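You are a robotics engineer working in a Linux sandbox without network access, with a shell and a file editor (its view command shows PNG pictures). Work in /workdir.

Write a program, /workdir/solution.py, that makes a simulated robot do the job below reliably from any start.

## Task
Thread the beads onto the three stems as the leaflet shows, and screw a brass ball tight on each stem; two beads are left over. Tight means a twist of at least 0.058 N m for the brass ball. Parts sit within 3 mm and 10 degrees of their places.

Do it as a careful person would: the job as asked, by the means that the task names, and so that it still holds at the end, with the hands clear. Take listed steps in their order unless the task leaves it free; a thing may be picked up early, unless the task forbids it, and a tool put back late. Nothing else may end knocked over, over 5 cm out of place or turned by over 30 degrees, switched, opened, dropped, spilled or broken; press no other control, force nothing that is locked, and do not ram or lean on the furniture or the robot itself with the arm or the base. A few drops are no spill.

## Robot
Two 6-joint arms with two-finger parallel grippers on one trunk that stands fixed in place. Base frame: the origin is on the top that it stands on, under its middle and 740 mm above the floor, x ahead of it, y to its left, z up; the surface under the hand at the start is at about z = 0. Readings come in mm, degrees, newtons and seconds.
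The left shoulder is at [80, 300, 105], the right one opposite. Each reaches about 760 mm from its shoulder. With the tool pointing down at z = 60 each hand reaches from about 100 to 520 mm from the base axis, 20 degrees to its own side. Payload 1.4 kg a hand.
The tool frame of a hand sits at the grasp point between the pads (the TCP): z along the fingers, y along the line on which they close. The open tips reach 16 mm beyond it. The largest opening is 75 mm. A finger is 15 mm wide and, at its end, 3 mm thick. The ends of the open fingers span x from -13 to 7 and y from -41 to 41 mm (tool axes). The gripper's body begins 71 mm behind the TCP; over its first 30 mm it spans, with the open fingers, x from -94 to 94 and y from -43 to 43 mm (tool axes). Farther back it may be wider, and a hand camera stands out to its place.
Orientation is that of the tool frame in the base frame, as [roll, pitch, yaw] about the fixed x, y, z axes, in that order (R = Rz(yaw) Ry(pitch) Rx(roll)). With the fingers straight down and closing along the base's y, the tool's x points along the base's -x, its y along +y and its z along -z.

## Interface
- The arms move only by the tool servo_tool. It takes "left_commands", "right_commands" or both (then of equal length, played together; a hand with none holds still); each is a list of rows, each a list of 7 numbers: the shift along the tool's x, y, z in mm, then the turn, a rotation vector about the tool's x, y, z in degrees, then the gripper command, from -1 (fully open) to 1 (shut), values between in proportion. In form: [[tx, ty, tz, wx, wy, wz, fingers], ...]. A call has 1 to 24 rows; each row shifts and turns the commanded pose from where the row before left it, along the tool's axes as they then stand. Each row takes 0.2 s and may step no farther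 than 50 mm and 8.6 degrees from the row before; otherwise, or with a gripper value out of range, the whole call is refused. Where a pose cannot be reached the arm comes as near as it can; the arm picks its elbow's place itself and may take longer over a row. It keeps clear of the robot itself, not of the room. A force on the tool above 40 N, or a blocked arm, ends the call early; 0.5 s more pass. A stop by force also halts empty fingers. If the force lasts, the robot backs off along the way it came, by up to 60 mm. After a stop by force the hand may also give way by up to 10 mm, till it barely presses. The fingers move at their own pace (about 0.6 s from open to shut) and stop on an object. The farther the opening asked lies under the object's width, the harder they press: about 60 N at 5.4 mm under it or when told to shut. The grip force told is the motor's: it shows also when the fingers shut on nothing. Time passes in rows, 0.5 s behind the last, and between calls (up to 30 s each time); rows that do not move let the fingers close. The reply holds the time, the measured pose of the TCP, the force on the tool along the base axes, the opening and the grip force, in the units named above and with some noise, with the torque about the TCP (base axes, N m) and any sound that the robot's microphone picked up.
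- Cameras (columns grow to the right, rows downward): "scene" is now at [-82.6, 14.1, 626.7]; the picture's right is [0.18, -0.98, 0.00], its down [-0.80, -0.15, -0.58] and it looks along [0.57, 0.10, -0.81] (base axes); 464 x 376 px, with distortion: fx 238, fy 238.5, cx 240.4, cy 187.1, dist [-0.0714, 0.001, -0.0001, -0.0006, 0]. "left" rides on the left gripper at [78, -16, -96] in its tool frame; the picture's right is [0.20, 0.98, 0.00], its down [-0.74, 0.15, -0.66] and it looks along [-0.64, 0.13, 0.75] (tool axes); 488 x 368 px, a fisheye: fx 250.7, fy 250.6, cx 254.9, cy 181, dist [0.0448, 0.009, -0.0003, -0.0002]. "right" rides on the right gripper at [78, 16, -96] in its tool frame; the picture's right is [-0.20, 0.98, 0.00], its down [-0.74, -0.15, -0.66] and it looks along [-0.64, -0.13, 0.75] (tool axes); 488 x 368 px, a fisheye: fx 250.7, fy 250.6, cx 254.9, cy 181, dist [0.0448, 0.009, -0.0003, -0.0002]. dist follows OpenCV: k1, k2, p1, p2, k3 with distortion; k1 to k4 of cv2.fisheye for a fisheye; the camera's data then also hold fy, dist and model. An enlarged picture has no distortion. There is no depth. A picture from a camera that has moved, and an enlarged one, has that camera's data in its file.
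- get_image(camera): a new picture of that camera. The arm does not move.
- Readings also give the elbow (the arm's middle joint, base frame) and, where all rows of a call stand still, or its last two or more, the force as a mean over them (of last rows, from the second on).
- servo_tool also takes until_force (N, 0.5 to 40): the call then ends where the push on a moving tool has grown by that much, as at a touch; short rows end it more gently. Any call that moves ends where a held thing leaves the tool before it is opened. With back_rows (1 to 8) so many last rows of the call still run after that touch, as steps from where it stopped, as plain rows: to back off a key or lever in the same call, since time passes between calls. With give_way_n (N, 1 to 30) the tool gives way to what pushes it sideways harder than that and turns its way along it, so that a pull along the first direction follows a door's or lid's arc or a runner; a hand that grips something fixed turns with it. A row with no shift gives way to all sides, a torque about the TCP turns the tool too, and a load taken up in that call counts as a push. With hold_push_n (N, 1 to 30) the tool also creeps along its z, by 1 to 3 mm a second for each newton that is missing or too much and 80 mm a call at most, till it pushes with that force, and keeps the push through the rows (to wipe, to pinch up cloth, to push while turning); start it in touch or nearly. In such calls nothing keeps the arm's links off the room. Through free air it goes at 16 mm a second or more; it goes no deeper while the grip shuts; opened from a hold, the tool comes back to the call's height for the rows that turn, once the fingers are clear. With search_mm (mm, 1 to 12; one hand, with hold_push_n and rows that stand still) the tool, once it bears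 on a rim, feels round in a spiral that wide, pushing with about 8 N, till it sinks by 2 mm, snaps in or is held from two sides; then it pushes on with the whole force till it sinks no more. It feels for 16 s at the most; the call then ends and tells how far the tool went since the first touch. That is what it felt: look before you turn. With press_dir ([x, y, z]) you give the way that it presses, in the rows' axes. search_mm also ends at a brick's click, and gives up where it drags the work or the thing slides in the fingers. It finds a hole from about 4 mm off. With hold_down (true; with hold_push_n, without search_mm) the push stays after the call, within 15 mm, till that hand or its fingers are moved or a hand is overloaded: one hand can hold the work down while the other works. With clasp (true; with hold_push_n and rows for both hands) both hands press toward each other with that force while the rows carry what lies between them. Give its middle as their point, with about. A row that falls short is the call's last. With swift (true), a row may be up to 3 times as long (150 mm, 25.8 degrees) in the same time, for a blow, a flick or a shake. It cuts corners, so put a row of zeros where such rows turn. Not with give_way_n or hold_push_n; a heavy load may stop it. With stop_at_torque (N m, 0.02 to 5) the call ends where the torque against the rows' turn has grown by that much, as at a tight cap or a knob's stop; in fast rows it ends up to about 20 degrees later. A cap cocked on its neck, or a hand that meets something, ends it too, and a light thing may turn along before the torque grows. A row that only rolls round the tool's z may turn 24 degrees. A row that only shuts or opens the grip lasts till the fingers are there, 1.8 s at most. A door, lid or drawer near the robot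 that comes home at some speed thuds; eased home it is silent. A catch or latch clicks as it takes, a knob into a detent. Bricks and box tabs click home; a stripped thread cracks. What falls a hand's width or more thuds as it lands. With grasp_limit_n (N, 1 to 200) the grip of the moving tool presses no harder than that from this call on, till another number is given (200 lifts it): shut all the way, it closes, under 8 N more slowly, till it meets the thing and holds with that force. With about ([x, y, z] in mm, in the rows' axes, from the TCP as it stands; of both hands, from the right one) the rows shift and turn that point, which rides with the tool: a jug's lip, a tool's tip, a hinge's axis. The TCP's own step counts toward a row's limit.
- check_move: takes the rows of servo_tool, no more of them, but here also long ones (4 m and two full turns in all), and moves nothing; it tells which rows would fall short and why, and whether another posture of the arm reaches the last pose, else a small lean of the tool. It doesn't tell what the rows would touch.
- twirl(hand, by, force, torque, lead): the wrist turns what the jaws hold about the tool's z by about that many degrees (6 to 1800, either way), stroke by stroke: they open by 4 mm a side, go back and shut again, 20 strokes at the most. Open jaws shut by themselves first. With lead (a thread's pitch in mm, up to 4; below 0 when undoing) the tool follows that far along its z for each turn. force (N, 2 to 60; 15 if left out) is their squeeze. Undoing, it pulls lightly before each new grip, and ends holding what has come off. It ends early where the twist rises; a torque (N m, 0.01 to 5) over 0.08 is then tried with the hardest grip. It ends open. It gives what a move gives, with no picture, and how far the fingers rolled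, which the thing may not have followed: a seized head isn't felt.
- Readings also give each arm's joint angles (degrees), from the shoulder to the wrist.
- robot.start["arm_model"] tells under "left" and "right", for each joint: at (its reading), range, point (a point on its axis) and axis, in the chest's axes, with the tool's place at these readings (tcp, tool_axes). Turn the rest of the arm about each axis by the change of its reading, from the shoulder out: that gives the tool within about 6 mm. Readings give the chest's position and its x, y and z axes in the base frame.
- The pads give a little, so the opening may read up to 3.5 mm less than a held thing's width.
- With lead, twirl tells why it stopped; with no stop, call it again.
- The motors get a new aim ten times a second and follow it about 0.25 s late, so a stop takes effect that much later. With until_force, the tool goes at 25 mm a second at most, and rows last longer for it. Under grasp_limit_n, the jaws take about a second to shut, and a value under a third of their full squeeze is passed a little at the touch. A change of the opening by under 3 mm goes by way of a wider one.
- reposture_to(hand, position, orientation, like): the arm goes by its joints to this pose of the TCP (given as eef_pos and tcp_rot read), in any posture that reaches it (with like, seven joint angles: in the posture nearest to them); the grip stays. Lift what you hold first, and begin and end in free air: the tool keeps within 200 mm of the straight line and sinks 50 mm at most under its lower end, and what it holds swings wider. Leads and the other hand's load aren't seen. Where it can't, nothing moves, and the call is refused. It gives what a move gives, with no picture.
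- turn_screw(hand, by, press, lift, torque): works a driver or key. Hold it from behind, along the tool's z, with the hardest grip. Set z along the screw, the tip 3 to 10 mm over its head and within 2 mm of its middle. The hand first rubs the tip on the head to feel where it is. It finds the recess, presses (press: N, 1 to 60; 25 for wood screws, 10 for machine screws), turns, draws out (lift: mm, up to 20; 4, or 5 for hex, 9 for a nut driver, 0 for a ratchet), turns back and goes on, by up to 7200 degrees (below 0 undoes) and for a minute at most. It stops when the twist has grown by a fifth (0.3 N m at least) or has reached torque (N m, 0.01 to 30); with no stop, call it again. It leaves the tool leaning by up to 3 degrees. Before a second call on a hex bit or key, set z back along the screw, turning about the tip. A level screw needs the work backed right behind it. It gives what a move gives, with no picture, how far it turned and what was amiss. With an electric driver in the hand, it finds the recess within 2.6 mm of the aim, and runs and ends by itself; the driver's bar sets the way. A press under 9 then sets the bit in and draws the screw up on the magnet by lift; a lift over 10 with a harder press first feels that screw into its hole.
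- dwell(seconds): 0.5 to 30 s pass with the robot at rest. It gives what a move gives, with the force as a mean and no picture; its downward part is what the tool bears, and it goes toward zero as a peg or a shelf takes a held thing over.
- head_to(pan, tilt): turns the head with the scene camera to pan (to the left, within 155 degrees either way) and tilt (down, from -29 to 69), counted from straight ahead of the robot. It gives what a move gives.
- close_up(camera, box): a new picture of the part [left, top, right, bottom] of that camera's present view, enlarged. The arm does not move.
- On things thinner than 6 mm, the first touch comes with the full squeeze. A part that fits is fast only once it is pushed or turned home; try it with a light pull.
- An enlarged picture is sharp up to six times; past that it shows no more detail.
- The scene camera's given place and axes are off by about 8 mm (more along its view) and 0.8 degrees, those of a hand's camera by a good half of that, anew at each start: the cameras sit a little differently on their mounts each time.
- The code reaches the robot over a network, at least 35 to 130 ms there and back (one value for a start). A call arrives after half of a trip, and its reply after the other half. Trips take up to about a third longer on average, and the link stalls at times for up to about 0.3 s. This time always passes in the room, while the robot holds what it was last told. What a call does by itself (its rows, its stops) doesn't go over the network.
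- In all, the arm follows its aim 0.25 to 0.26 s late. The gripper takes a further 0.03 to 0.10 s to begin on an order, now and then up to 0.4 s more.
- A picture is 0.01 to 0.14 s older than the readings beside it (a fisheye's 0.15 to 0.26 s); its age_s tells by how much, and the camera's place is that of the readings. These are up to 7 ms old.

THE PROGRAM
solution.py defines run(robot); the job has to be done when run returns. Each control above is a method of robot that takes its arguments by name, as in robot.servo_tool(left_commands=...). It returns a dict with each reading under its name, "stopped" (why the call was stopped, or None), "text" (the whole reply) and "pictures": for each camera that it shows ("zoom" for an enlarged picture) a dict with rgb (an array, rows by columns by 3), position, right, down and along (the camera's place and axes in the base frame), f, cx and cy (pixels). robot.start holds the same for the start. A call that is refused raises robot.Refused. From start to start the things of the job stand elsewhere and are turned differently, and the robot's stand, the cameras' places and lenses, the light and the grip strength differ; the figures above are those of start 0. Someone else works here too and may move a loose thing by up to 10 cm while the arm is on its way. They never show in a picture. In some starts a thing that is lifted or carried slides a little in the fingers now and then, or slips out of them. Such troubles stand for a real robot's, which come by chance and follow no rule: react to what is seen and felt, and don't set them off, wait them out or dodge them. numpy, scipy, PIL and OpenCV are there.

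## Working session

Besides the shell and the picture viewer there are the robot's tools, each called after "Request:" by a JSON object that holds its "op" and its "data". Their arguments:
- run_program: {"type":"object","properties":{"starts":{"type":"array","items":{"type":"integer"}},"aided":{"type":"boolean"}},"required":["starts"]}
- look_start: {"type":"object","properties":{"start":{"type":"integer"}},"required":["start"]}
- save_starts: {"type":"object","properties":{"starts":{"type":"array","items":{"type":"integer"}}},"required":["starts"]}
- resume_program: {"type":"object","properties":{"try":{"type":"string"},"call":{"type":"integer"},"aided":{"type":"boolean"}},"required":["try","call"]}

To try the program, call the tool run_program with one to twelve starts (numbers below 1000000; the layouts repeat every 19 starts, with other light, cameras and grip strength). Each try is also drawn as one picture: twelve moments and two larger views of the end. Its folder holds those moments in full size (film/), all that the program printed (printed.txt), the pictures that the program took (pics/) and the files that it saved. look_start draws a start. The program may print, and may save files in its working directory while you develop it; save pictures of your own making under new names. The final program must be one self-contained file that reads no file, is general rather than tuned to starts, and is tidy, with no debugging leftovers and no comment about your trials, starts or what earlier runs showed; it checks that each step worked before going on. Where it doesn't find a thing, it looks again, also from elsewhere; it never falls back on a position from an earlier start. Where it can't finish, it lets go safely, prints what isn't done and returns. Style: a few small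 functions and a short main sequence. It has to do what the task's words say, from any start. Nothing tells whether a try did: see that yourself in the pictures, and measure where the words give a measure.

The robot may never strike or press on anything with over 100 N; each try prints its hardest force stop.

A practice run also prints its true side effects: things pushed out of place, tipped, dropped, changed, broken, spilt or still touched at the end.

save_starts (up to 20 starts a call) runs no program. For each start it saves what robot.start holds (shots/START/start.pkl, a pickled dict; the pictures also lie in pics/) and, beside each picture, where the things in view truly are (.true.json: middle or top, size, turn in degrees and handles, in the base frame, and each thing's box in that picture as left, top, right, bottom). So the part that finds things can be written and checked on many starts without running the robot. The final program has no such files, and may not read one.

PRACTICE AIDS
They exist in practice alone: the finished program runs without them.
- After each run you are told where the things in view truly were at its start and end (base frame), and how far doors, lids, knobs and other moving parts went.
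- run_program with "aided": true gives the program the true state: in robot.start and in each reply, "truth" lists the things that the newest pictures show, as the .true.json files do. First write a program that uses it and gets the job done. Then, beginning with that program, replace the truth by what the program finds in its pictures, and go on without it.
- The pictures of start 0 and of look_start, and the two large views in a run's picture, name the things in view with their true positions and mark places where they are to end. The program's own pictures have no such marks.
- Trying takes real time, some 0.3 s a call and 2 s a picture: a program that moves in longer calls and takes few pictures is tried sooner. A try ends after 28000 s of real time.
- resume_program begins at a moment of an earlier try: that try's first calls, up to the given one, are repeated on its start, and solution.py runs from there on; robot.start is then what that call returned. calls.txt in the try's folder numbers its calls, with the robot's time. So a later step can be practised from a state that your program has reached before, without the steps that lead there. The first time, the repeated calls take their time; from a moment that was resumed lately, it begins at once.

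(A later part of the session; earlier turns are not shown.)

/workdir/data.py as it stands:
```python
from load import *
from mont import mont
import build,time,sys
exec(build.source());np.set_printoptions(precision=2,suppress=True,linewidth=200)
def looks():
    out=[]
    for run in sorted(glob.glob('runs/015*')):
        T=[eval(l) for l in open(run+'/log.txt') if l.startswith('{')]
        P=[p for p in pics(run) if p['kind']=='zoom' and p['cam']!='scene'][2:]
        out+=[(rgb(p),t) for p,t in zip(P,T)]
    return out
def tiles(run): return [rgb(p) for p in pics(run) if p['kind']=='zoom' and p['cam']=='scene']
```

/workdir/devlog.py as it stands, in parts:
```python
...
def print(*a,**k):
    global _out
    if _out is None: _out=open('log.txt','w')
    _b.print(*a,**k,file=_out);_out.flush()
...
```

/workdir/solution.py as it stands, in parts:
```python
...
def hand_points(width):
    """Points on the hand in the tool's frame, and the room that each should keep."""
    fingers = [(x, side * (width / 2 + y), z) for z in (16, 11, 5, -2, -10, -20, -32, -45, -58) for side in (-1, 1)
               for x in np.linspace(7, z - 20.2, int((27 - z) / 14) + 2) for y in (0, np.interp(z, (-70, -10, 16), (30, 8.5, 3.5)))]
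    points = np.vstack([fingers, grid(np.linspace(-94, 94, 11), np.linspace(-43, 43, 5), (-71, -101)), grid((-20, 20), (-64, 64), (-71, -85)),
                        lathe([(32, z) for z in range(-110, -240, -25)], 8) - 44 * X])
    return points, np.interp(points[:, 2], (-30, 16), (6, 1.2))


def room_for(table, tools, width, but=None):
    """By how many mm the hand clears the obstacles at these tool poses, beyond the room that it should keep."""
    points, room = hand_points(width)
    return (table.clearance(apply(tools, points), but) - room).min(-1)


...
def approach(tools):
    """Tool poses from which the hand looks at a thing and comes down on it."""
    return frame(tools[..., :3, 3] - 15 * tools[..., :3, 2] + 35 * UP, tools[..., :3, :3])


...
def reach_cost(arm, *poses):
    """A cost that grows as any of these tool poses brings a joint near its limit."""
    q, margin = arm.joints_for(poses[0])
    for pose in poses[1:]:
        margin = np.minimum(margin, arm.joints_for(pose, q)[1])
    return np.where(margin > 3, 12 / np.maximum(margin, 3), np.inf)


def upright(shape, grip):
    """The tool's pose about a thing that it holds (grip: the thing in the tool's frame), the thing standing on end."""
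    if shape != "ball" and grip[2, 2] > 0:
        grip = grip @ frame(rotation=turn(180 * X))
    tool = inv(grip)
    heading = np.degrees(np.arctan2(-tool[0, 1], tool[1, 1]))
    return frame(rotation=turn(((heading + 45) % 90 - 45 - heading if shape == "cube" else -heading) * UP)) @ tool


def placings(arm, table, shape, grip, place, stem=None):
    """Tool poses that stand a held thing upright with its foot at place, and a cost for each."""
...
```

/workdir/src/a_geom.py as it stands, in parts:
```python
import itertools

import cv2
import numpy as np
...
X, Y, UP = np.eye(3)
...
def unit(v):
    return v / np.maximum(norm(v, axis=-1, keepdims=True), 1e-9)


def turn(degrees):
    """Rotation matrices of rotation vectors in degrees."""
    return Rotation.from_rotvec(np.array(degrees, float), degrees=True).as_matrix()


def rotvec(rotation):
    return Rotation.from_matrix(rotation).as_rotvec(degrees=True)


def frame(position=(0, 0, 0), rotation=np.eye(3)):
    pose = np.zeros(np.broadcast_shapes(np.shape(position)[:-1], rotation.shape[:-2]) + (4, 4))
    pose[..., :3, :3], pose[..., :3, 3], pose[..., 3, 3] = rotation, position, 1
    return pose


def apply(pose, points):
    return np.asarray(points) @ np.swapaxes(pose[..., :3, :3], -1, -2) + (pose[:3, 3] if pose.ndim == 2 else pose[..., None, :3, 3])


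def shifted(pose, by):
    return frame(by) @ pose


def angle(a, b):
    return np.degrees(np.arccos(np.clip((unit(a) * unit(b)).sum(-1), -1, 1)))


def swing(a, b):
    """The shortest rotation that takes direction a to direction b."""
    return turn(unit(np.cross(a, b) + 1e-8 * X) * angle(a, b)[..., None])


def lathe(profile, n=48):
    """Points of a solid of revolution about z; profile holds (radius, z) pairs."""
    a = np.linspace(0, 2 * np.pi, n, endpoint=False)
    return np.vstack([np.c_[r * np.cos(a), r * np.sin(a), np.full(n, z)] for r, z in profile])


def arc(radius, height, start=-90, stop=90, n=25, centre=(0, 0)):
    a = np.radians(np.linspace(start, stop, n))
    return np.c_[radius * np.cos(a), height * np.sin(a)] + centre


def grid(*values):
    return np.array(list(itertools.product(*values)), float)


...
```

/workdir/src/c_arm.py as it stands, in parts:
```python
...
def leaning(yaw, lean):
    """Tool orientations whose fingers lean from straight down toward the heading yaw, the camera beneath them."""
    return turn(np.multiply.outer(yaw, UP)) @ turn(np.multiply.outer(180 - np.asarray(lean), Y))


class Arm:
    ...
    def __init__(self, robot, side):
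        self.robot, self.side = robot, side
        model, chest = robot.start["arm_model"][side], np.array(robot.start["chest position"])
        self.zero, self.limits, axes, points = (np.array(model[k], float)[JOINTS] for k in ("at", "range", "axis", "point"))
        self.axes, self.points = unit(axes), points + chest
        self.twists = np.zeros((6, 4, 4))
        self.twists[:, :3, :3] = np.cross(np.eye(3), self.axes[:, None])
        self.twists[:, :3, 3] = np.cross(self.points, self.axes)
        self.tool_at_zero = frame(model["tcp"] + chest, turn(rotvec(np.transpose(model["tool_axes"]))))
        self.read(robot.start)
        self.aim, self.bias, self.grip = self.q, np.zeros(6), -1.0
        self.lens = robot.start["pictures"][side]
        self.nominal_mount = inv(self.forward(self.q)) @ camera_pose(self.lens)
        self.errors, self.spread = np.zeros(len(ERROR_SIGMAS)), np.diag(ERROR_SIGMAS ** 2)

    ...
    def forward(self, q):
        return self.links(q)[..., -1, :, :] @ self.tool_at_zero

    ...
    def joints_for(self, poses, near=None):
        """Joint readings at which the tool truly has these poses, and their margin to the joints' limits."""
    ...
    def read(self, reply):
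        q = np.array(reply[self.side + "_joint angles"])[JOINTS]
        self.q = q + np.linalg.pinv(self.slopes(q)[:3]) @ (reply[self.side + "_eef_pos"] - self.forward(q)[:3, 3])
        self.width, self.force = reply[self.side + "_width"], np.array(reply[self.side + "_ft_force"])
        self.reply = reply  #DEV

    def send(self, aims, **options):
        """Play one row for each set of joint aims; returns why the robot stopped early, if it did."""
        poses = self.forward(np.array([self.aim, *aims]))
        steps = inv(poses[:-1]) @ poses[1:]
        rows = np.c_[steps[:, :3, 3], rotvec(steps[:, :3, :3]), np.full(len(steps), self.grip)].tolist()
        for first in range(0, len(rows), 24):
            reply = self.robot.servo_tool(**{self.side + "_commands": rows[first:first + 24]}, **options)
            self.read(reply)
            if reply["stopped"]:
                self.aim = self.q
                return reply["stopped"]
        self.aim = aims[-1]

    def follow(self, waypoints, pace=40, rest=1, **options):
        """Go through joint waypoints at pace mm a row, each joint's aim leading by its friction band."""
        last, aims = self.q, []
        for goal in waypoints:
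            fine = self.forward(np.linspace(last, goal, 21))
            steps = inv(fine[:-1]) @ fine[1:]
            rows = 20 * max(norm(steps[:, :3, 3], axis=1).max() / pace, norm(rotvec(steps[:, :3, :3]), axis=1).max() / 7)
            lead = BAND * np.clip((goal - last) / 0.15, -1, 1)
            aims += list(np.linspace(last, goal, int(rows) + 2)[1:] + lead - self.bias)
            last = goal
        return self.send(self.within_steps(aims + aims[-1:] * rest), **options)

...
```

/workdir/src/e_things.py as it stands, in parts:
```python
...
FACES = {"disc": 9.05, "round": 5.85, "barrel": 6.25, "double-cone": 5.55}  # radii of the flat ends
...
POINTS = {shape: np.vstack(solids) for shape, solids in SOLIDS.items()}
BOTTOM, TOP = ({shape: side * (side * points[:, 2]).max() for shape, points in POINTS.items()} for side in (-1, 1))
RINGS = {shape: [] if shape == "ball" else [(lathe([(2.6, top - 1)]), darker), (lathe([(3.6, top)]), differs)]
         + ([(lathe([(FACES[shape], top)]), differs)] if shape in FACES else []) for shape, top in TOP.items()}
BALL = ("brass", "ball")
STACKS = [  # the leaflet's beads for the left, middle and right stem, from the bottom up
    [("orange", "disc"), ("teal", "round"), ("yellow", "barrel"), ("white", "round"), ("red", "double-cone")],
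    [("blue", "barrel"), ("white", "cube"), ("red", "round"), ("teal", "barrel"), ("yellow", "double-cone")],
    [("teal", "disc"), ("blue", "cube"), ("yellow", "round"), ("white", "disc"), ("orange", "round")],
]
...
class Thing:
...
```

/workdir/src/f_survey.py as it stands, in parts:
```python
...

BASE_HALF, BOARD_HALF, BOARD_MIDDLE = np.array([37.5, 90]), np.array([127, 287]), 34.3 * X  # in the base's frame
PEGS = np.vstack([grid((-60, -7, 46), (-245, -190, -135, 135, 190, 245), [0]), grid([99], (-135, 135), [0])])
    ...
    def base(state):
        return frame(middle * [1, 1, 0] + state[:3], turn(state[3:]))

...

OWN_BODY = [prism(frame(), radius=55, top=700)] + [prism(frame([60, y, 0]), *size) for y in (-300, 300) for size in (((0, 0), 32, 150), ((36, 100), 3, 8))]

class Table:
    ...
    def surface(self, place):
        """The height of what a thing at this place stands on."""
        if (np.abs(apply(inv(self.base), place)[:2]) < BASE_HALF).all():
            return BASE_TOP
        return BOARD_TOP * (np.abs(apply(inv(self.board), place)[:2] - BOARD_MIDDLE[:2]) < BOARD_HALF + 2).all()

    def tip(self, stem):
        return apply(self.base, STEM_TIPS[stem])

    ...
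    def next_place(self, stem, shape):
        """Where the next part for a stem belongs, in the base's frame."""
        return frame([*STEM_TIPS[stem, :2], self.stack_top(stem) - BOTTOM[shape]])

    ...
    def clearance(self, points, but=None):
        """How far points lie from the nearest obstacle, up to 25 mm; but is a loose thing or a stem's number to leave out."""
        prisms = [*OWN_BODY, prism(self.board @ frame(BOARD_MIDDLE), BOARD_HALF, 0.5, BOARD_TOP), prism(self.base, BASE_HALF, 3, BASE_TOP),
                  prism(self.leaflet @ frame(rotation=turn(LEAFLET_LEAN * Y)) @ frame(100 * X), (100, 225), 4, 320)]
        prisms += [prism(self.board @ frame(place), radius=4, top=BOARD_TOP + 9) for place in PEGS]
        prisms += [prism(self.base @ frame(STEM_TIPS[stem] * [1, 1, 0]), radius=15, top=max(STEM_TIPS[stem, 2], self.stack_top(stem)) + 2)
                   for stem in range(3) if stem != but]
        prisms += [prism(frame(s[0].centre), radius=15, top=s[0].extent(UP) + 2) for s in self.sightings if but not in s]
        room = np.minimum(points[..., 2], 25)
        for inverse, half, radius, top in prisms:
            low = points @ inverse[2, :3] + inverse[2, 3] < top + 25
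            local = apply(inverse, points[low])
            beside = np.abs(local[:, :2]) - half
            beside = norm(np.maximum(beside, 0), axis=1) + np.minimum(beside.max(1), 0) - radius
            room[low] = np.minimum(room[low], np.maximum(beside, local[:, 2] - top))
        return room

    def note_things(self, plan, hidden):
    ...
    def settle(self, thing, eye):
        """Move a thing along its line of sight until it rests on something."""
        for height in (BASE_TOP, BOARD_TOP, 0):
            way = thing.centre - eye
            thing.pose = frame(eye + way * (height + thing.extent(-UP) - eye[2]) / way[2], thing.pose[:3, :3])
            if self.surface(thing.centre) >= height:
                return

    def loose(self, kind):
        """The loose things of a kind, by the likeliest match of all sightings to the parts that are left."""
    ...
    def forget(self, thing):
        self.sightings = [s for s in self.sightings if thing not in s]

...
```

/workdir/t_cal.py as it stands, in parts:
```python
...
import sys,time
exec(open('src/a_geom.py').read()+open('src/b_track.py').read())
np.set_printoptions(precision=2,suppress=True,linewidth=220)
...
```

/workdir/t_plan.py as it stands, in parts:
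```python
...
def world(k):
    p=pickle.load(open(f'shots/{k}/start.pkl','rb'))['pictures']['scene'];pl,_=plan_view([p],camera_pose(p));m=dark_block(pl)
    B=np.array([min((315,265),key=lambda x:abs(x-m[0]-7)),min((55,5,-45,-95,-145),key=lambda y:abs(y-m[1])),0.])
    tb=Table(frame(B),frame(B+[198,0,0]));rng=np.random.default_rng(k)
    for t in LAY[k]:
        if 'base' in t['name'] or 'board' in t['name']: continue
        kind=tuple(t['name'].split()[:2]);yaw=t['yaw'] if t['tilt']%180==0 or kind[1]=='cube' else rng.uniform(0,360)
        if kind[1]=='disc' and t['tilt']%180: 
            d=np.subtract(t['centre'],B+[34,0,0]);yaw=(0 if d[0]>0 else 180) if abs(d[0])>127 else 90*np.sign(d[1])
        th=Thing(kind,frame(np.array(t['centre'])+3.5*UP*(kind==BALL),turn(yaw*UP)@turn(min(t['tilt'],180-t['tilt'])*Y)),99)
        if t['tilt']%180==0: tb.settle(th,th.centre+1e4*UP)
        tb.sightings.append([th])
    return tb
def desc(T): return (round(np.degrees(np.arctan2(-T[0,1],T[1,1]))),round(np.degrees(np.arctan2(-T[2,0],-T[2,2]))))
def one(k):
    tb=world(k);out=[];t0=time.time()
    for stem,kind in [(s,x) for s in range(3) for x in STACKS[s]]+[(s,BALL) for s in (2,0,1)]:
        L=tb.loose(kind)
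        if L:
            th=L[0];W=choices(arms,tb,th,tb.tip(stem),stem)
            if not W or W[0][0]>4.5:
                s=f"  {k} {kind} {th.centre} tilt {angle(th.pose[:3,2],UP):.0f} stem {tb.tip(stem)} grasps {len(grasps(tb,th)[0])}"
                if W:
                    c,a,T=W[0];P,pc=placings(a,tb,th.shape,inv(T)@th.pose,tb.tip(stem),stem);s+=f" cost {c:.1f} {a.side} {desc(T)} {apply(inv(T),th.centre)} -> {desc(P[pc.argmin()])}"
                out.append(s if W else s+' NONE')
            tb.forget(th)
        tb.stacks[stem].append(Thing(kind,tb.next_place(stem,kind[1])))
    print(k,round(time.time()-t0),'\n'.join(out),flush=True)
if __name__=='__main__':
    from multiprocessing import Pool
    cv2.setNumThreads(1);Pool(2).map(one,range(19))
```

View /workdir/start0/pics/000_scene.png

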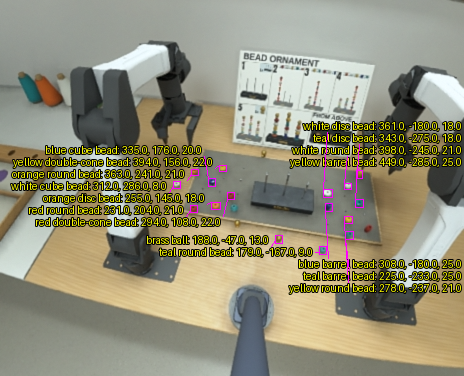

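```bash
cd /workdir; cp -r src src_bak1
python3 - <<'E'
import re
def sub(f,a,b):
    s=open(f).read();assert a in s,(f,a);open(f,'w').write(s.replace(a,b))
f='src/c_arm.py'
sub(f,"self.aim, self.bias, self.grip = self.q, np.zeros(6), -1.0","self.aim, self.grip = self.q, -1.0")
sub(f," + lead - self.bias)"," + lead)")
sub(f,'''    def send(self, aims, **options):
        """Play one row for each set of joint aims; returns why the robot stopped early, if it did."""
        poses = self.forward(np.array([self.aim, *aims]))
        steps = inv(poses[:-1]) @ poses[1:]
        rows = np.c_[steps[:, :3, 3], rotvec(steps[:, :3, :3]), np.full(len(steps), self.grip)].tolist()
        for first in range(0, len(rows), 24):
            reply = self.robot.servo_tool(**{self.side + "_commands": rows[first:first + 24]}, **options)
            self.read(reply)
            if reply["stopped"]:
                self.aim = self.q
                return reply["stopped"]
        self.aim = aims[-1]
''','''    def rows(self, aims):
        poses = self.forward(np.array([self.aim, *aims]))
        steps = inv(poses[:-1]) @ poses[1:]
        return np.c_[steps[:, :3, 3], rotvec(steps[:, :3, :3]), np.full(len(steps), self.grip)]

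    def can_follow(self, waypoints):
        """Whether the robot can go through these joint waypoints without meeting itself."""
        aims = np.linspace([self.aim, *waypoints[:-1]], waypoints, 6, axis=1)[:, 1:].reshape(-1, 6)
        text = self.robot.check_move(**{self.side + "_commands": self.rows(aims).tolist()})["text"]
        if "every row" not in text: print("   check_move", text[:200])  #DEV
        return "fall short" not in text

    def aim_here(self):
        """Make the robot's commanded pose the present one."""
        pose, like = self.forward(self.q), np.insert(self.q, 2, 0).tolist()
        orientation = Rotation.from_matrix(pose[:3, :3]).as_euler("xyz", degrees=True).tolist()
        self.aim = self.q
        self.read(self.robot.reposture_to(hand=self.side, position=pose[:3, 3].tolist(), orientation=orientation, like=like))

    def send(self, aims, **options):
        """Play one row for each set of joint aims; returns why the robot stopped early, if it did."""
        rows = self.rows(aims).tolist()
        for first in range(0, len(rows), 24):
            reply = self.robot.servo_tool(**{self.side + "_commands": rows[first:first + 24]}, **options)
            self.read(reply)
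            if reply["stopped"]:
                print("   stopped:", reply["stopped"], "|", [l for l in reply["text"].splitlines() if not l.startswith(("left_", "right_", "chest", "head"))])  #DEV
                self.aim_here()
                return reply["stopped"]
        self.aim = aims[-1]
''')
sub(f,'''        poses = self.forward(np.array([self.aim, *aims]))
        steps = inv(poses[:-1]) @ poses[1:]
        parts = np.maximum(norm(steps[:, :3, 3], axis=1) / 48, norm(rotvec(steps[:, :3, :3]), axis=1) / 8.3).astype(int) + 1
''','''        rows = self.rows(aims)
        parts = np.maximum(norm(rows[:, :3], axis=1) / 48, norm(rows[:, 3:6], axis=1) / 8.3).astype(int) + 1
''')
f='src/f_survey.py'
sub(f,"np.array([127, 287]), 34.3 * X","np.array([130, 290]), 35 * X")
sub(f,"< BOARD_HALF + 2)","< BOARD_HALF)")
sub(f,"((0, 0), 32, 150)","((0, 0), 22, 150)")
sub(f,'''        """Move a thing along its line of sight until it rests on something."""
''','''        """Move a thing along its line of sight until it rests on something."""
        if abs(thing.pose[2, 2]) > 0.985:
            thing.pose = frame(thing.centre, swing(thing.pose[:3, 2], UP) @ thing.pose[:3, :3] if thing.shape == "cube" else np.eye(3))
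''')
E
cat > t_p2.py <<'E'
exec(open('t_plan.py').read().split("if __name__")[0])
from multiprocessing import Pool
cv2.setNumThreads(1);Pool(2).map(one,[0,1,2,3,5,6,7,8,10,13,14,15,16,18])
E
timeout 570 python3 t_p2.py
```

```text
7 86   7 ('orange', 'disc') [236.  208.   17.5] tilt 0 stem [315.   61.  133.5] grasps 147 cost 5.2 left (-75, 25) [ 3.84  0.   12.84] -> (-75, 25)
  7 ('teal', 'disc') [ 268. -293.   11.] tilt 53 stem [315.  -51.  116.5] grasps 7 cost 4.6 right (-90, 0) [ 1.4  0.  10.4] -> (75, 53)
  7 ('white', 'disc') [ 361.  -130.    17.5] tilt 0 stem [315.  -51.  116.5] grasps 200 cost 5.1 right (30, 25) [ 3.84 -0.   12.84] -> (75, 25)
10 97   10 ('orange', 'disc') [179.  188.   17.5] tilt 0 stem [265.   11.  133.5] grasps 235 cost 5.1 right (75, 25) [ 3.84 -0.   12.84] -> (75, 25)
  10 ('teal', 'disc') [ 258.  -308.    17.5] tilt 0 stem [ 265.  -101.   116.5] grasps 173 cost 5.2 right (-45, 25) [ 3.84 -0.   12.84] -> (90, 25)
  10 ('white', 'disc') [ 311.  -180.    17.5] tilt 0 stem [ 265.  -101.   116.5] grasps 200 cost 5.1 right (60, 25) [ 3.84  0.   12.84] -> (90, 25)
8 105   8 ('orange', 'disc') [121.   60.    5.5] tilt 0 stem [315.   11.  133.5] grasps 175 cost 5.1 right (105, 25) [ 3.84  0.   12.84] -> (75, 25)
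  8 ('teal', 'barrel') [ 210.  -250.    12.5] tilt 0 stem [315. -45. 146.] grasps 19 cost 4.7 right (0, 15) [ 1.4  0.  10.4] -> (45, 15)
  8 ('teal', 'disc') [ 338.  -285.    17.5] tilt 0 stem [ 315.  -101.   116.5] grasps 183 cost 5.2 right (-30, 25) [ 3.84  0.   12.84] -> (75, 25)
  8 ('white', 'disc') [ 412.  -123.    17.5] tilt 0 stem [ 315.  -101.   116.5] grasps 192 cost 5.2 right (60, 25) [ 3.84  0.   12.84] -> (75, 25)
13 99   13 ('orange', 'disc') [200.  213.    5.5] tilt 0 stem [315.  111.  133.5] grasps 62 cost 5.4 left (15, 25) [ 3.84  0.   12.84] -> (-15, 25)
  13 ('teal', 'disc') [ 384.  -318.     5.5] tilt 0 stem [315.   -1.  116.5] grasps 379 cost 5.1 right (15, 25) [ 3.84  0.   12.84] -> (75, 25)
  13 ('white', 'disc') [376.  -71.   17.5] tilt 0 stem [315.   -1.  116.5] grasps 137 cost 5.1 right (30, 25) [ 3.84  0.   12.84] -> (75, 25)
14 88   14 ('orange', 'disc') [255.   45.   17.5] tilt 0 stem [315.  -89.  133.5] grasps 283 cost 5.1 right (60, 25) [ 3.84  0.   12.84] -> (60, 25)
  14 ('teal', 'barrel') [ 194. -342.    8.] tilt 87 stem [ 315. -145.  146.] grasps 23 cost 5.5 right (130, -35) [-0.73  0.   10.22] -> (60, 52)
  14 ('teal', 'disc') [ 272.  -430.    17.5] tilt 0 stem [ 315.  -201.   116.5] grasps 376 cost 5.4 right (-75, 25) [ 3.84  0.   12.84] -> (75, 25)
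  14 ('white', 'disc') [ 416.  -256.    17.5] tilt 0 stem [ 315.  -201.   116.5] grasps 173 cost 5.4 right (30, 25) [ 3.84  0.   12.84] -> (75, 25)
16 93   16 ('orange', 'disc') [180.  210.   17.5] tilt 0 stem [265.   11.  133.5] grasps 195 cost 5.2 right (105, 25) [ 3.84  0.   12.84] -> (75, 25)
  16 ('teal', 'disc') [ 268.  -301.    17.5] tilt 0 stem [ 265.  -101.   116.5] grasps 151 cost 5.2 right (-45, 25) [ 3.84  0.   12.84] -> (90, 25)
  16 ('white', 'disc') [ 412.  -160.    17.5] tilt 0 stem [ 265.  -101.   116.5] grasps 159 cost 5.1 right (15, 25) [ 3.84  0.   12.84] -> (90, 25)
15 91   15 ('orange', 'disc') [133.  218.    5.5] tilt 0 stem [265.   61.  133.5] grasps 174 cost 5.2 right (75, 25) [ 3.84 -0.   12.84] -> (75, 25)
  15 ('white', 'cube') [277. 307.   8.] tilt 0 stem [265.   5. 146.] grasps 0 NONE
  15 ('teal', 'disc') [ 258.  -240.    17.5] tilt 0 stem [265.  -51.  116.5] grasps 345 cost 5.1 right (-30, 25) [ 3.84  0.   12.84] -> (90, 25)
  15 ('white', 'disc') [381.  -71.   17.5] tilt 0 stem [265.  -51.  116.5] grasps 204 cost 5.0 right (30, 25) [ 3.84  0.   12.84] -> (90, 25)
18 84   18 ('orange', 'disc') [179.  219.   17.5] tilt 0 stem [265.   61.  133.5] grasps 283 cost 5.3 right (75, 25) [ 3.84 -0.   12.84] -> (75, 25)
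  18 ('teal', 'disc') [ 258.  -240.    17.5] tilt 0 stem [265.  -51.  116.5] grasps 345 cost 5.1 right (-30, 25) [ 3.84  0.   12.84] -> (90, 25)
  18 ('white', 'disc') [ 350.  -109.    17.5] tilt 0 stem [265.  -51.  116.5] grasps 112 cost 5.1 right (75, 25) [ 3.84 -0.   12.84] -> (90, 25)multiprocessing.pool.RemoteTraceback: 
"""
Traceback (most recent call last):
  File "<string>", line 20, in one
  File "<string>", line 15, in world
  File "<string>", line 719, in settle
  File "<string>", line 471, in extent
KeyError: 'ornament'
"""

The above exception was the direct cause of the following exception:

Traceback (most recent call last):
  File "/workdir/t_p2.py", line 3, in <module>
    cv2.setNumThreads(1);Pool(2).map(one,[0,1,2,3,5,6,7,8,10,13,14,15,16,18])
                         ~~~~~~~~~~~^^^^^^^^^^^^^^^^^^^^^^^^^^^^^^^^^^^^^^^^^
KeyError: 'ornament'
```

```bash
cd /workdir; python3 - <<'E'
import pickle,numpy as np
L=pickle.load(open('layouts.pkl','rb'))
print({t['name'] for v in L.values() for t in v})
print({k:len(v) for k,v in L.items()})
for t in L[15]:
    if np.linalg.norm(np.subtract(t['centre'],[277,307,8]))<90: print(t)
for k,v in L.items():
    print(k,[(t['name'][:12],[int(c) for c in t['centre']],int(t['yaw']),int(t['tilt'])) for t in v if t['tilt']%180>3 or (t['centre'][2]<13 and 'cube' in t['name'])])
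E
```

```text
{'white disc bead', 'bead ornament leaflet', 'orange disc bead', 'white round bead', 'three-stem base', 'yellow double-cone bead', 'blue cube bead', 'teal barrel bead', 'blue barrel bead', 'teal double-cone bead', 'teal round bead', 'red barrel bead', 'white cube bead', 'bead threading board', 'red double-cone bead', 'yellow round bead', 'orange round bead', 'red round bead', 'teal disc bead', 'brass ball', 'yellow barrel bead'}
{0: 23, 1: 16, 2: 23, 3: 16, 4: 16, 5: 23, 6: 23, 7: 16, 8: 16, 9: 16, 10: 16, 11: 16, 12: 16, 13: 16, 14: 16, 15: 16, 16: 16, 17: 16, 18: 16}
{'name': 'white cube bead', 'centre': [277.0, 307.0, 8.0], 'size': [16.0, 16.0, 16.0], 'yaw': -112.0, 'tilt': 0, 'foot_top_z': [0.0, 16.0], 'box': [282, -80, 324, -43]}
{'name': 'orange round bead', 'centre': [353.0, 321.0, 9.0], 'size': [21.0, 21.0, 18.0], 'yaw': 142.0, 'tilt': 0, 'foot_top_z': [0.0, 18.0], 'box': [284, 31, 314, 60]}
0 [('white cube b', [312, 286, 8], 131, 0)]
1 [('white cube b', [314, 367, 8], -169, 90)]
2 [('white cube b', [295, 318, 8], 126, 90)]
3 [('orange disc ', [212, 166, 11], 13, 51)]
4 [('orange disc ', [213, 222, 12], 107, 72), ('white cube b', [343, 317, 8], 108, 0)]
5 [('white cube b', [236, 266, 8], 153, 90)]
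6 []
7 [('white cube b', [335, 311, 8], -1, 0), ('teal disc be', [268, -293, 11], -20, 53)]
8 []
9 [('teal disc be', [301, -343, 11], 31, 53)]
10 []
11 [('orange disc ', [212, 96, 11], -68, 52), ('yellow barre', [405, -400, 8], -176, 87)]
12 [('teal round b', [200, -137, 10], 64, 136)]
13 []
14 [('teal round b', [189, -291, 10], 136, 118), ('teal barrel ', [194, -342, 8], 87, 87)]
15 [('white cube b', [277, 307, 8], -112, 0)]
16 [('white cube b', [227, 267, 8], 147, 0)]
17 []
18 []
```

```bash
cd /workdir; cat > src/g_plan.py <<'E'


# ---------------------------------------------------------------- planning

PAD_MIDDLE = np.array([0, 0, 9.0])  # in the tool's frame
PAD_POINTS = grid(np.arange(-7.5, 9, 1.5), [0], np.arange(9, 18, 1.3))
PAD_MARGINS = (PAD_POINTS @ [[-1, 0, 0.73], [0, 0, 0], [0, -1, -0.73]] + [7, 16, 14.7]).min(1)  # to the pad's nearest edge
LEANS, YAWS = np.arange(-40, 41, 5), np.arange(-180, 180, 10)
Way = namedtuple("Way", "cost arm tool width")


def hand_points(width):
    """Points on the hand in the tool's frame, and the room that each should keep."""
    fingers = [(x, side * (width / 2 + y), z) for z in (16, 11, 5, -2, -10, -20, -32, -45, -58) for side in (-1, 1)
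               for x in np.linspace(7, z - 20.2, int((27 - z) / 14) + 2) for y in (0, np.interp(z, (-70, -10, 16), (30, 8.5, 3.5)))]
    points = np.vstack([fingers, grid(np.linspace(-94, 94, 11), np.linspace(-43, 43, 5), (-71, -101)), grid((-20, 20), (-64, 64), (-71, -85)),
                        lathe([(32, z) for z in range(-110, -240, -25)], 8) - 44 * X])
    return points, np.interp(points[:, 2], (-30, 16), (6, 1.2))


def room_for(table, tools, width, but=None):
    """By how many mm the hand clears the obstacles at these tool poses, beyond the room that it should keep."""
    points, room = hand_points(width)
    return (table.clearance(apply(tools, points), but) - room).min(-1)


def reach_cost(arm, *poses):
    """A cost that grows as any of these tool poses brings a joint near its limit."""
    q, margin = arm.joints_for(poses[0])
    for pose in poses[1:]:
        margin = np.minimum(margin, arm.joints_for(pose, q)[1])
    return np.where(margin > 3, 12 / np.maximum(margin, 3), np.inf)


def approach(tools):
    """Tool poses from which the hand looks at a thing and comes down on it."""
    return frame(tools[..., :3, 3] - 15 * tools[..., :3, 2] + 35 * UP, tools[..., :3, :3])


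def grasp_turns(thing):
    """Tool orientations whose fingers close across a thing's hole."""
    axes = thing.pose[:3, :3]
    lead = axes[:, 0] if abs(axes[2, 2]) > 0.99 else axes[:, 2]
    turns = leaning(*grid(YAWS + np.degrees(np.arctan2(lead[1], lead[0])), LEANS).T)
    along = np.abs(turns[:, :, 1] @ axes)
    across = along[:, 2] < (0.55 if thing.shape in ("round", "ball") else 0.15)
    return turns[across & ((along.max(1) > 0.99) | (thing.shape != "cube"))]


def grasp_for(arm, table, thing, rotation):
    """The best place of the pads and opening of the fingers for taking a thing in this orientation."""
    usable = PAD_MARGINS > (-1.6 if thing.shape == "cube" else 2.3)
    tools = frame(thing.centre - PAD_POINTS[usable] @ rotation.T, rotation)
    costs = 0.15 * (7 - PAD_MARGINS[usable]) ** 2
    for spare, penalty in ((14, 0), (6, 4)):
        width = WIDTHS[thing.shape] + spare
        room = np.minimum(room_for(table, tools, width, thing), room_for(table, tools, WIDTHS[thing.shape], thing))
        best = np.argmin(costs + 1e3 * (room < 0))
        if min(room[best], room_for(table, approach(tools[best]), width, thing)) >= 0:
            return Way(costs[best] + penalty, arm, tools[best], width)


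def upright(shape, grip):
    """The tool's pose about a thing that it holds (grip: the thing in the tool's frame), the thing standing on end."""
    if shape != "ball" and grip[2, 2] > 0:
        grip = grip @ frame(rotation=turn(180 * X))
    tool = inv(grip)
    heading = np.degrees(np.arctan2(-tool[0, 1], tool[1, 1]))
    return frame(rotation=turn(((heading + 45) % 90 - 45 - heading if shape == "cube" else -heading) * UP)) @ tool


def lean_of(tool):
    return np.degrees(np.arctan2(-tool[2, 0], -tool[2, 2]))


def over_stem(arm, table, shape, grip, stem):
    """Tool poses, one for each yaw, that stand a held part on a stem's tip, and a cost for each."""
    tools = frame(table.tip(stem) - BOTTOM[shape] * UP, table.base[:3, :3] @ turn(YAWS[:, None] * UP)) @ upright(shape, grip)
    lowest = shifted(tools, -THREADED[shape] * UP)
    room = room_for(table, lowest, WIDTHS[shape] + 12, stem)
    costs = reach_cost(arm, lowest, shifted(tools, 40 * UP)) + np.where(room > 3, 3 / (1 + np.abs(room)), np.inf)
    return tools, costs + 8 * (shape == "cube") * (YAWS % 90 != 0)


def on_spot(arm, table, shape, grip, spot):
    """Tool poses that set a held part down on end, or nearly so, and a cost for each."""
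    poses = frame(rotation=turn(np.outer((0, -14, 14), Y))) @ upright(shape, grip)
    heights = -apply(poses @ grip, POINTS[shape])[..., 2].min(1) + 1
    tools = frame(spot + heights[:, None] * UP, turn(YAWS[::2, None, None] * UP)) @ poses
    clear = room_for(table, tools, WIDTHS[shape] + 10) > 0
    costs = np.where(clear, reach_cost(arm, tools, approach(tools)) + [0, 2, 2], np.inf)
    return tools.reshape(-1, 4, 4), costs.ravel()


def ways(arms, table, thing, placings, leans):
    """The ways to take a thing for which placings(arm, grip) offers a pose, roughly the best first."""
    turns = grasp_turns(thing)
    tools = frame(thing.centre - turns @ PAD_MIDDLE, turns)
    lean = np.array([lean_of(upright(thing.shape, inv(tool) @ thing.pose)) for tool in tools])
    costs = np.where((lean >= leans[0]) & (lean <= leans[1]), np.abs(lean - 24) / 12 + 6 * np.abs(turns[:, :, 1] @ thing.pose[:3, 2]), np.inf)
    options = [option for arm in arms for option in zip(costs + reach_cost(arm, tools, approach(tools))
               + norm(rotvec(turns @ arm.tool()[:3, :3].T), axis=1) / 200, itertools.repeat(arm), turns) if option[0] < np.inf]
    known, found = {}, []
    for cost, arm, rotation in sorted(options, key=lambda option: option[0]):
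        key = arm, *np.round(thing.pose[:3, 2] @ rotation * 15)
        way = known.get(key, 0) < np.inf and grasp_for(arm, table, thing, rotation)
        if way and key not in known:
            known[key] = placings(arm, inv(way.tool) @ thing.pose)[1].min()
        if way and known[key] < np.inf:
            found.append(way._replace(cost=way.cost + cost + known[key]))
        if len(found) == 25:
            yield from sorted(found, key=lambda way: way.cost)
            found = []
    yield from sorted(found, key=lambda way: way.cost)


def route(arm, table, goal):
    """Joint waypoints to goal, over the lowest raised poses that keep the hand and what it holds clear."""
    points = np.vstack([hand_points(arm.width)[0], PAD_MIDDLE + lathe(arc(16, 16, n=5), 8)])

    def raised(q, height):
        tool = arm.tool(q)
        return np.clip(arm.joints_for(shifted(tool, max(height - tool[2, 3], 0) * UP), q)[0], *(arm.limits + [3, -3]).T)

    def room(a, b):
        return table.clearance(apply(arm.tool(np.linspace(a, b, 40)), points)).min()
    options = []
    for height in (0, 80, 120, 160, 190, 220, 260, 300):
        first, second = raised(arm.q, height), raised(goal, height)
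        options.append((min(room(first, second), 14, 14 + 3 * room(arm.q, first), 14 + 3 * room(second, goal)), [first, second, goal]))
        if options[-1][0] >= 14:
            break
    return max(options, key=lambda option: round(option[0]))[1]
E
python3 - <<'E'
def sub(f,a,b):
    s=open(f).read();assert a in s,(f,a);open(f,'w').write(s.replace(a,b))
sub('src/a_geom.py',"import itertools\n","import itertools\nfrom collections import namedtuple\n")
sub('src/e_things.py','RINGS = {','''WIDTHS = {shape: 2 * points[:, 0].max() for shape, points in POINTS.items()}
THREADED = {"disc": 12, "round": 14, "barrel": 16, "double-cone": 14, "cube": 14, "ball": 4}  # mm of stem inside a part when it is let go
RINGS = {''')
sub('src/f_survey.py','''        for inverse, half, radius, top in prisms:
            low = points @ inverse[2, :3] + inverse[2, 3] < top + 25
            local = apply(inverse, points[low])
            beside = np.abs(local[:, :2]) - half
            beside = norm(np.maximum(beside, 0), axis=1) + np.minimum(beside.max(1), 0) - radius
            room[low] = np.minimum(room[low], np.maximum(beside, local[:, 2] - top))
        return room
''','''        x, y, z = np.moveaxis(points, -1, 0).copy()
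        for inverse, half, radius, top in prisms:
            near = np.abs(inverse[1, 0] * x + inverse[1, 1] * y + inverse[1, 3]) < half[1] + radius + 25
            near &= inverse[2, 0] * x + inverse[2, 1] * y + inverse[2, 2] * z + inverse[2, 3] < top + 25
            local = apply(inverse, points[near])
            beside = np.abs(local[:, :2]) - half
            beside = norm(np.maximum(beside, 0), axis=1) + np.minimum(beside.max(1), 0) - radius
            room[near] = np.minimum(room[near], np.maximum(beside, local[:, 2] - top))
        return room
''')
s=open('t_plan.py').read()
s=s.replace("if 'base' in t['name'] or 'board' in t['name']: continue","if any(w in t['name'] for w in ('base','board','leaflet')): continue")
a=s.index("def one");b=s.index("if __name__")
s=s[:a]+'''def one(k):
    tb=world(k);out=[];t0=time.time()
    for stem,kind in [(s,x) for s in range(3) for x in STACKS[s]]+[(s,BALL) for s in (2,0,1)]:
        L=tb.loose(kind)
        if L:
            th=L[0];pl=lambda a,g:over_stem(a,tb,th.shape,g,stem);w=next(ways(arms,tb,th,pl,(8,56)),None)
            if not w or w.cost>6:
                s=f"  {kind} {th.centre} tilt {angle(th.pose[:3,2],UP):.0f}"
                if w:
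                    P,pc=pl(w.arm,inv(w.tool)@th.pose);s+=f" cost {w.cost:.1f} {w.arm.side} {desc(w.tool)} {apply(inv(w.tool),th.centre)} w{w.width-WIDTHS[th.shape]:.0f} -> {desc(P[pc.argmin()])}"
                out.append(s if w else s+' NONE')
            tb.forget(th)
        tb.stacks[stem].append(Thing(kind,tb.next_place(stem,kind[1])))
    print(k,round(time.time()-t0),'\\n'.join(out),flush=True)
'''+s[b:]
open('t_plan.py','w').write(s)
E
export OMP_NUM_THREADS=1 OPENBLAS_NUM_THREADS=1; timeout 570 python3 t_plan.py 2>&1 | tail -50
```

```text
0 14 
3 22 
1 15   ('white', 'cube') [314. 367.   8.] tilt 90 NONE
4 17 
2 23   ('white', 'cube') [295. 318.   8.] tilt 90 NONE
5 17   ('white', 'cube') [236. 266.   8.] tilt 90 NONE
9 13 
6 24 
10 13 
7 12 
11 13   ('yellow', 'barrel') [ 405. -400.    8.] tilt 87 NONE
8 18 
12 24   ('teal', 'round') [ 200. -137.   10.] tilt 44 cost 8.9 right (130, -10) [1.5 0.  9. ] w6 -> (100, 26)
15 14   ('white', 'cube') [277. 307.   8.] tilt 0 cost 7.3 left (68, 25) [ 6.   0.  12.9] w14 -> (-90, 25)
16 13 
13 17 
17 14 
14 14 
18 14 
```

```bash
cd /workdir; python3 - <<'E'
def sub(f,a,b):
    s=open(f).read();assert a in s,(f,a);open(f,'w').write(s.replace(a,b))
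f='src/g_plan.py'
sub(f,'''    return tools, costs + 8 * (shape == "cube") * (YAWS % 90 != 0)
''','''    if shape == "ball":
        costs = np.mean([np.roll(costs, k) for k in range(STROKE // 10 + 1)], axis=0)
    return tools, costs + 8 * (shape == "cube") * (YAWS % 90 != 0)
''')
sub(f,'Way = named','STROKE = 100  # degrees by which the hand turns a ball between two grips\nWay = named')
s=open(f).read();a=s.index("def on_spot");b=s.index("def ways")
s=s[:a]+'''def free_spot(arm, table, near):
    """A level place with nothing around it where the arm can lean its hand either way."""
    spots = np.array([(x, y, table.surface([x, y, 0])) for x in range(130, 440, 15) for y in range(-450, 451, 15)], float)
    rings = spots[:, None] + lathe([(radius, 3) for radius in (8, 16, 24, 32)], 16)
    free = (table.clearance(rings) > 2.4).all(1) & (table.clearance(rings - 6 * UP) < 0).all(1)
    crowding = -table.clearance(spots[:, None] + lathe([(60, 25), (90, 40), (120, 40)], 16)).mean(1)
    return spots[np.argmin(np.abs(norm((spots - arm.points[0])[:, :2], axis=1) - 240) + 0.1 * norm(spots - near, axis=1) + 20 * crowding + 1e4 * ~free)]


def on_spot(arm, table, shape, grip, spot, lying=None):
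    """Tool poses that set a held part down, and a cost for each: on end, or nearly so, or else as it was lying, its foot toward the arm."""
    if lying is None:
        tilt = 0.6 * np.degrees(np.arctan(FACES.get(shape, 7) / -BOTTOM[shape]))
        poses, costs = frame(rotation=turn(np.outer((0, -tilt, tilt), Y))) @ upright(shape, grip), np.array([0, 2, 2])
    else:
        poses, costs = frame(rotation=lying[None]) @ inv(grip), 0
    heights = 1 - apply(poses @ grip, POINTS[shape])[..., 2].min(1)
    tools = frame(spot + heights[:, None] * UP, turn(YAWS[:, None, None] * UP)) @ poses
    if lying is not None:
        outward = (tools @ grip)[..., :3, 2] @ unit((spot - arm.points[0]) * [1, 1, 0])
        costs = 30 * (1 - (outward if shape == "ball" else np.abs(outward)))
    costs = np.where(room_for(table, tools, WIDTHS[shape] + 10) > 0, costs + reach_cost(arm, tools, approach(tools)), np.inf)
    return tools.reshape(-1, 4, 4), costs.ravel()


'''+s[b:]
s=s.replace('''def route(''','''def plans(arms, table, thing, stem):
    """Ways to take a thing, each with its placings: those that lead to its stem first, then those that only lay it better."""
    yield from ((way, None) for way in ways(arms, table, thing, lambda arm, grip: over_stem(arm, table, thing.shape, grip, stem), (8, 46)))
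    spots = {arm: free_spot(arm, table, thing.centre) for arm in arms}
    for lying in (None, thing.pose[:3, :3]):
        def aside(arm, grip):
            return on_spot(arm, table, thing.shape, grip, spots[arm], lying)
        yield from ((way, aside) for way in ways(arms, table, thing, aside, (-90, 90)))


def route(''')
open(f,'w').write(s)
s=open('t_plan.py').read()
a=s.index("def one");b=s.index("if __name__")
s=s[:a]+'''def one(k):
    tb=world(k);out=[];t0=time.time()
    for stem,kind in [(s,x) for s in range(3) for x in STACKS[s]]+[(s,BALL) for s in (2,0,1)]:
        L=tb.loose(kind)
        if not L and kind==BALL: L=[Thing(BALL,frame([150,0,16.3]),99)];tb.sightings.append(L)
        if L:
            th=L[0]
            for it in range(4):
                w,aside=next(plans(arms,tb,th,stem),(None,None));tb.forget(th)
                if not w or w.cost>6 or aside or it:
                    s=f"  {kind} {th.centre} tilt {angle(th.pose[:3,2],UP):.0f}"
                    if w:
                        g=inv(w.tool)@th.pose;P,pc=aside(w.arm,g) if aside else over_stem(w.arm,tb,th.shape,g,stem);P=P[pc.argmin()]
                        s+=f" cost {w.cost:.1f} {w.arm.side} {desc(w.tool)} {apply(inv(w.tool),th.centre)} w{w.width-WIDTHS[th.shape]:.0f} -> {desc(P)}"+(f" aside {(P@g)[:3,3]}" if aside else '')
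                    out.append(s if w else s+' NONE')
                if not aside: break
                th=Thing(kind,P@g,99)
                if abs(th.pose[2,2])>0.85: th.pose=frame(th.centre,swing(th.pose[:3,2]*np.sign(th.pose[2,2]),UP)@th.pose[:3,:3])
                tb.settle(th,th.centre+1e4*UP);tb.sightings.append([th])
        tb.stacks[stem].append(Thing(kind,tb.next_place(stem,kind[1])))
    print(k,round(time.time()-t0),'\\n'.join(out),flush=True)
'''+s[b:]
open('t_plan.py','w').write(s)
E
export OMP_NUM_THREADS=1 OPENBLAS_NUM_THREADS=1; timeout 570 python3 t_plan.py 2>&1 | tail -50
```

```text
0 13 
3 25 
6 23 
4 20 
7 15 
9 15 
8 20 
15 16   ('white', 'cube') [277. 307.   8.] tilt 0 cost 7.3 left (68, 25) [ 6.   0.  12.9] w14 -> (-90, 25)
12 29   ('teal', 'round') [ 200. -137.   10.] tilt 44 cost 8.6 right (40, 0) [-6.   0.  10.3] w14 -> (-40, 32)
16 14 
17 17 
13 20 
18 17 
multiprocessing.pool.RemoteTraceback: 
"""
Traceback (most recent call last):
  File "/workdir/t_plan.py", line 27, in one
    w,aside=next(plans(arms,tb,th,stem),(None,None));tb.forget(th)
            ~~~~^^^^^^^^^^^^^^^^^^^^^^^^^^^^^^^^^^^^
  File "<string>", line 886, in plans
  File "<string>", line 886, in <genexpr>
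  File "<string>", line 870, in ways
  File "<string>", line 885, in aside
  File "<string>", line 849, in on_spot
  File "<string>", line 21, in turn
  File "scipy/spatial/transform/_rotation.pyx", line 1280, in scipy.spatial.transform._rotation.Rotation.from_rotvec
ValueError: Expected `rot_vec` to have shape (3,) or (N, 3), got (36, 1, 3)
"""

The above exception was the direct cause of the following exception:

Traceback (most recent call last):
  File "/workdir/t_plan.py", line 42, in <module>
    cv2.setNumThreads(1);Pool(2).map(one,range(19))
                         ~~~~~~~~~~~^^^^^^^^^^^^^^^
ValueError: Expected `rot_vec` to have shape (3,) or (N, 3), got (36, 1, 3)
```

```bash
cd /workdir; python3 - <<'E'
def sub(f,a,b):
    s=open(f).read();assert a in s,(f,a);open(f,'w').write(s.replace(a,b))
sub('src/g_plan.py',"turn(YAWS[:, None, None] * UP))","turn(YAWS[:, None] * UP)[:, None])")
sub('t_plan.py',"Pool(2).map(one,range(19))","Pool(2).map(one,[int(a) for a in sys.argv[1:]] or range(19),1)")
E
export OMP_NUM_THREADS=1 OPENBLAS_NUM_THREADS=1; timeout 570 python3 t_plan.py 1 2 5 10 11 14 2>&1 | tail -30
```

```text
    return list(map(*args))
  File "/workdir/t_plan.py", line 27, in one
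    w,aside=next(plans(arms,tb,th,stem),(None,None));tb.forget(th)
            ~~~~^^^^^^^^^^^^^^^^^^^^^^^^^^^^^^^^^^^^
  File "<string>", line 886, in plans
  File "<string>", line 886, in <genexpr>
  File "<string>", line 870, in ways
  File "<string>", line 885, in aside
  File "<string>", line 853, in on_spot
  File "<string>", line 774, in reach_cost
  File "<string>", line 283, in joints_for
  File "<string>", line 257, in inverse
  File "<string>", line 25, in rotvec
  File "scipy/spatial/transform/_rotation.pyx", line 1128, in scipy.spatial.transform._rotation.Rotation.from_matrix
ValueError: Expected `matrix` to have shape (3, 3) or (N, 3, 3), got (36, 3, 3, 3)
"""

The above exception was the direct cause of the following exception:

Traceback (most recent call last):
  File "/workdir/t_plan.py", line 42, in <module>
    cv2.setNumThreads(1);Pool(2).map(one,[int(a) for a in sys.argv[1:]] or range(19),1)
                         ~~~~~~~~~~~^^^^^^^^^^^^^^^^^^^^^^^^^^^^^^^^^^^^^^^^^^^^^^^^^^^
ValueError: Expected `matrix` to have shape (3, 3) or (N, 3, 3), got (36, 3, 3, 3)
```

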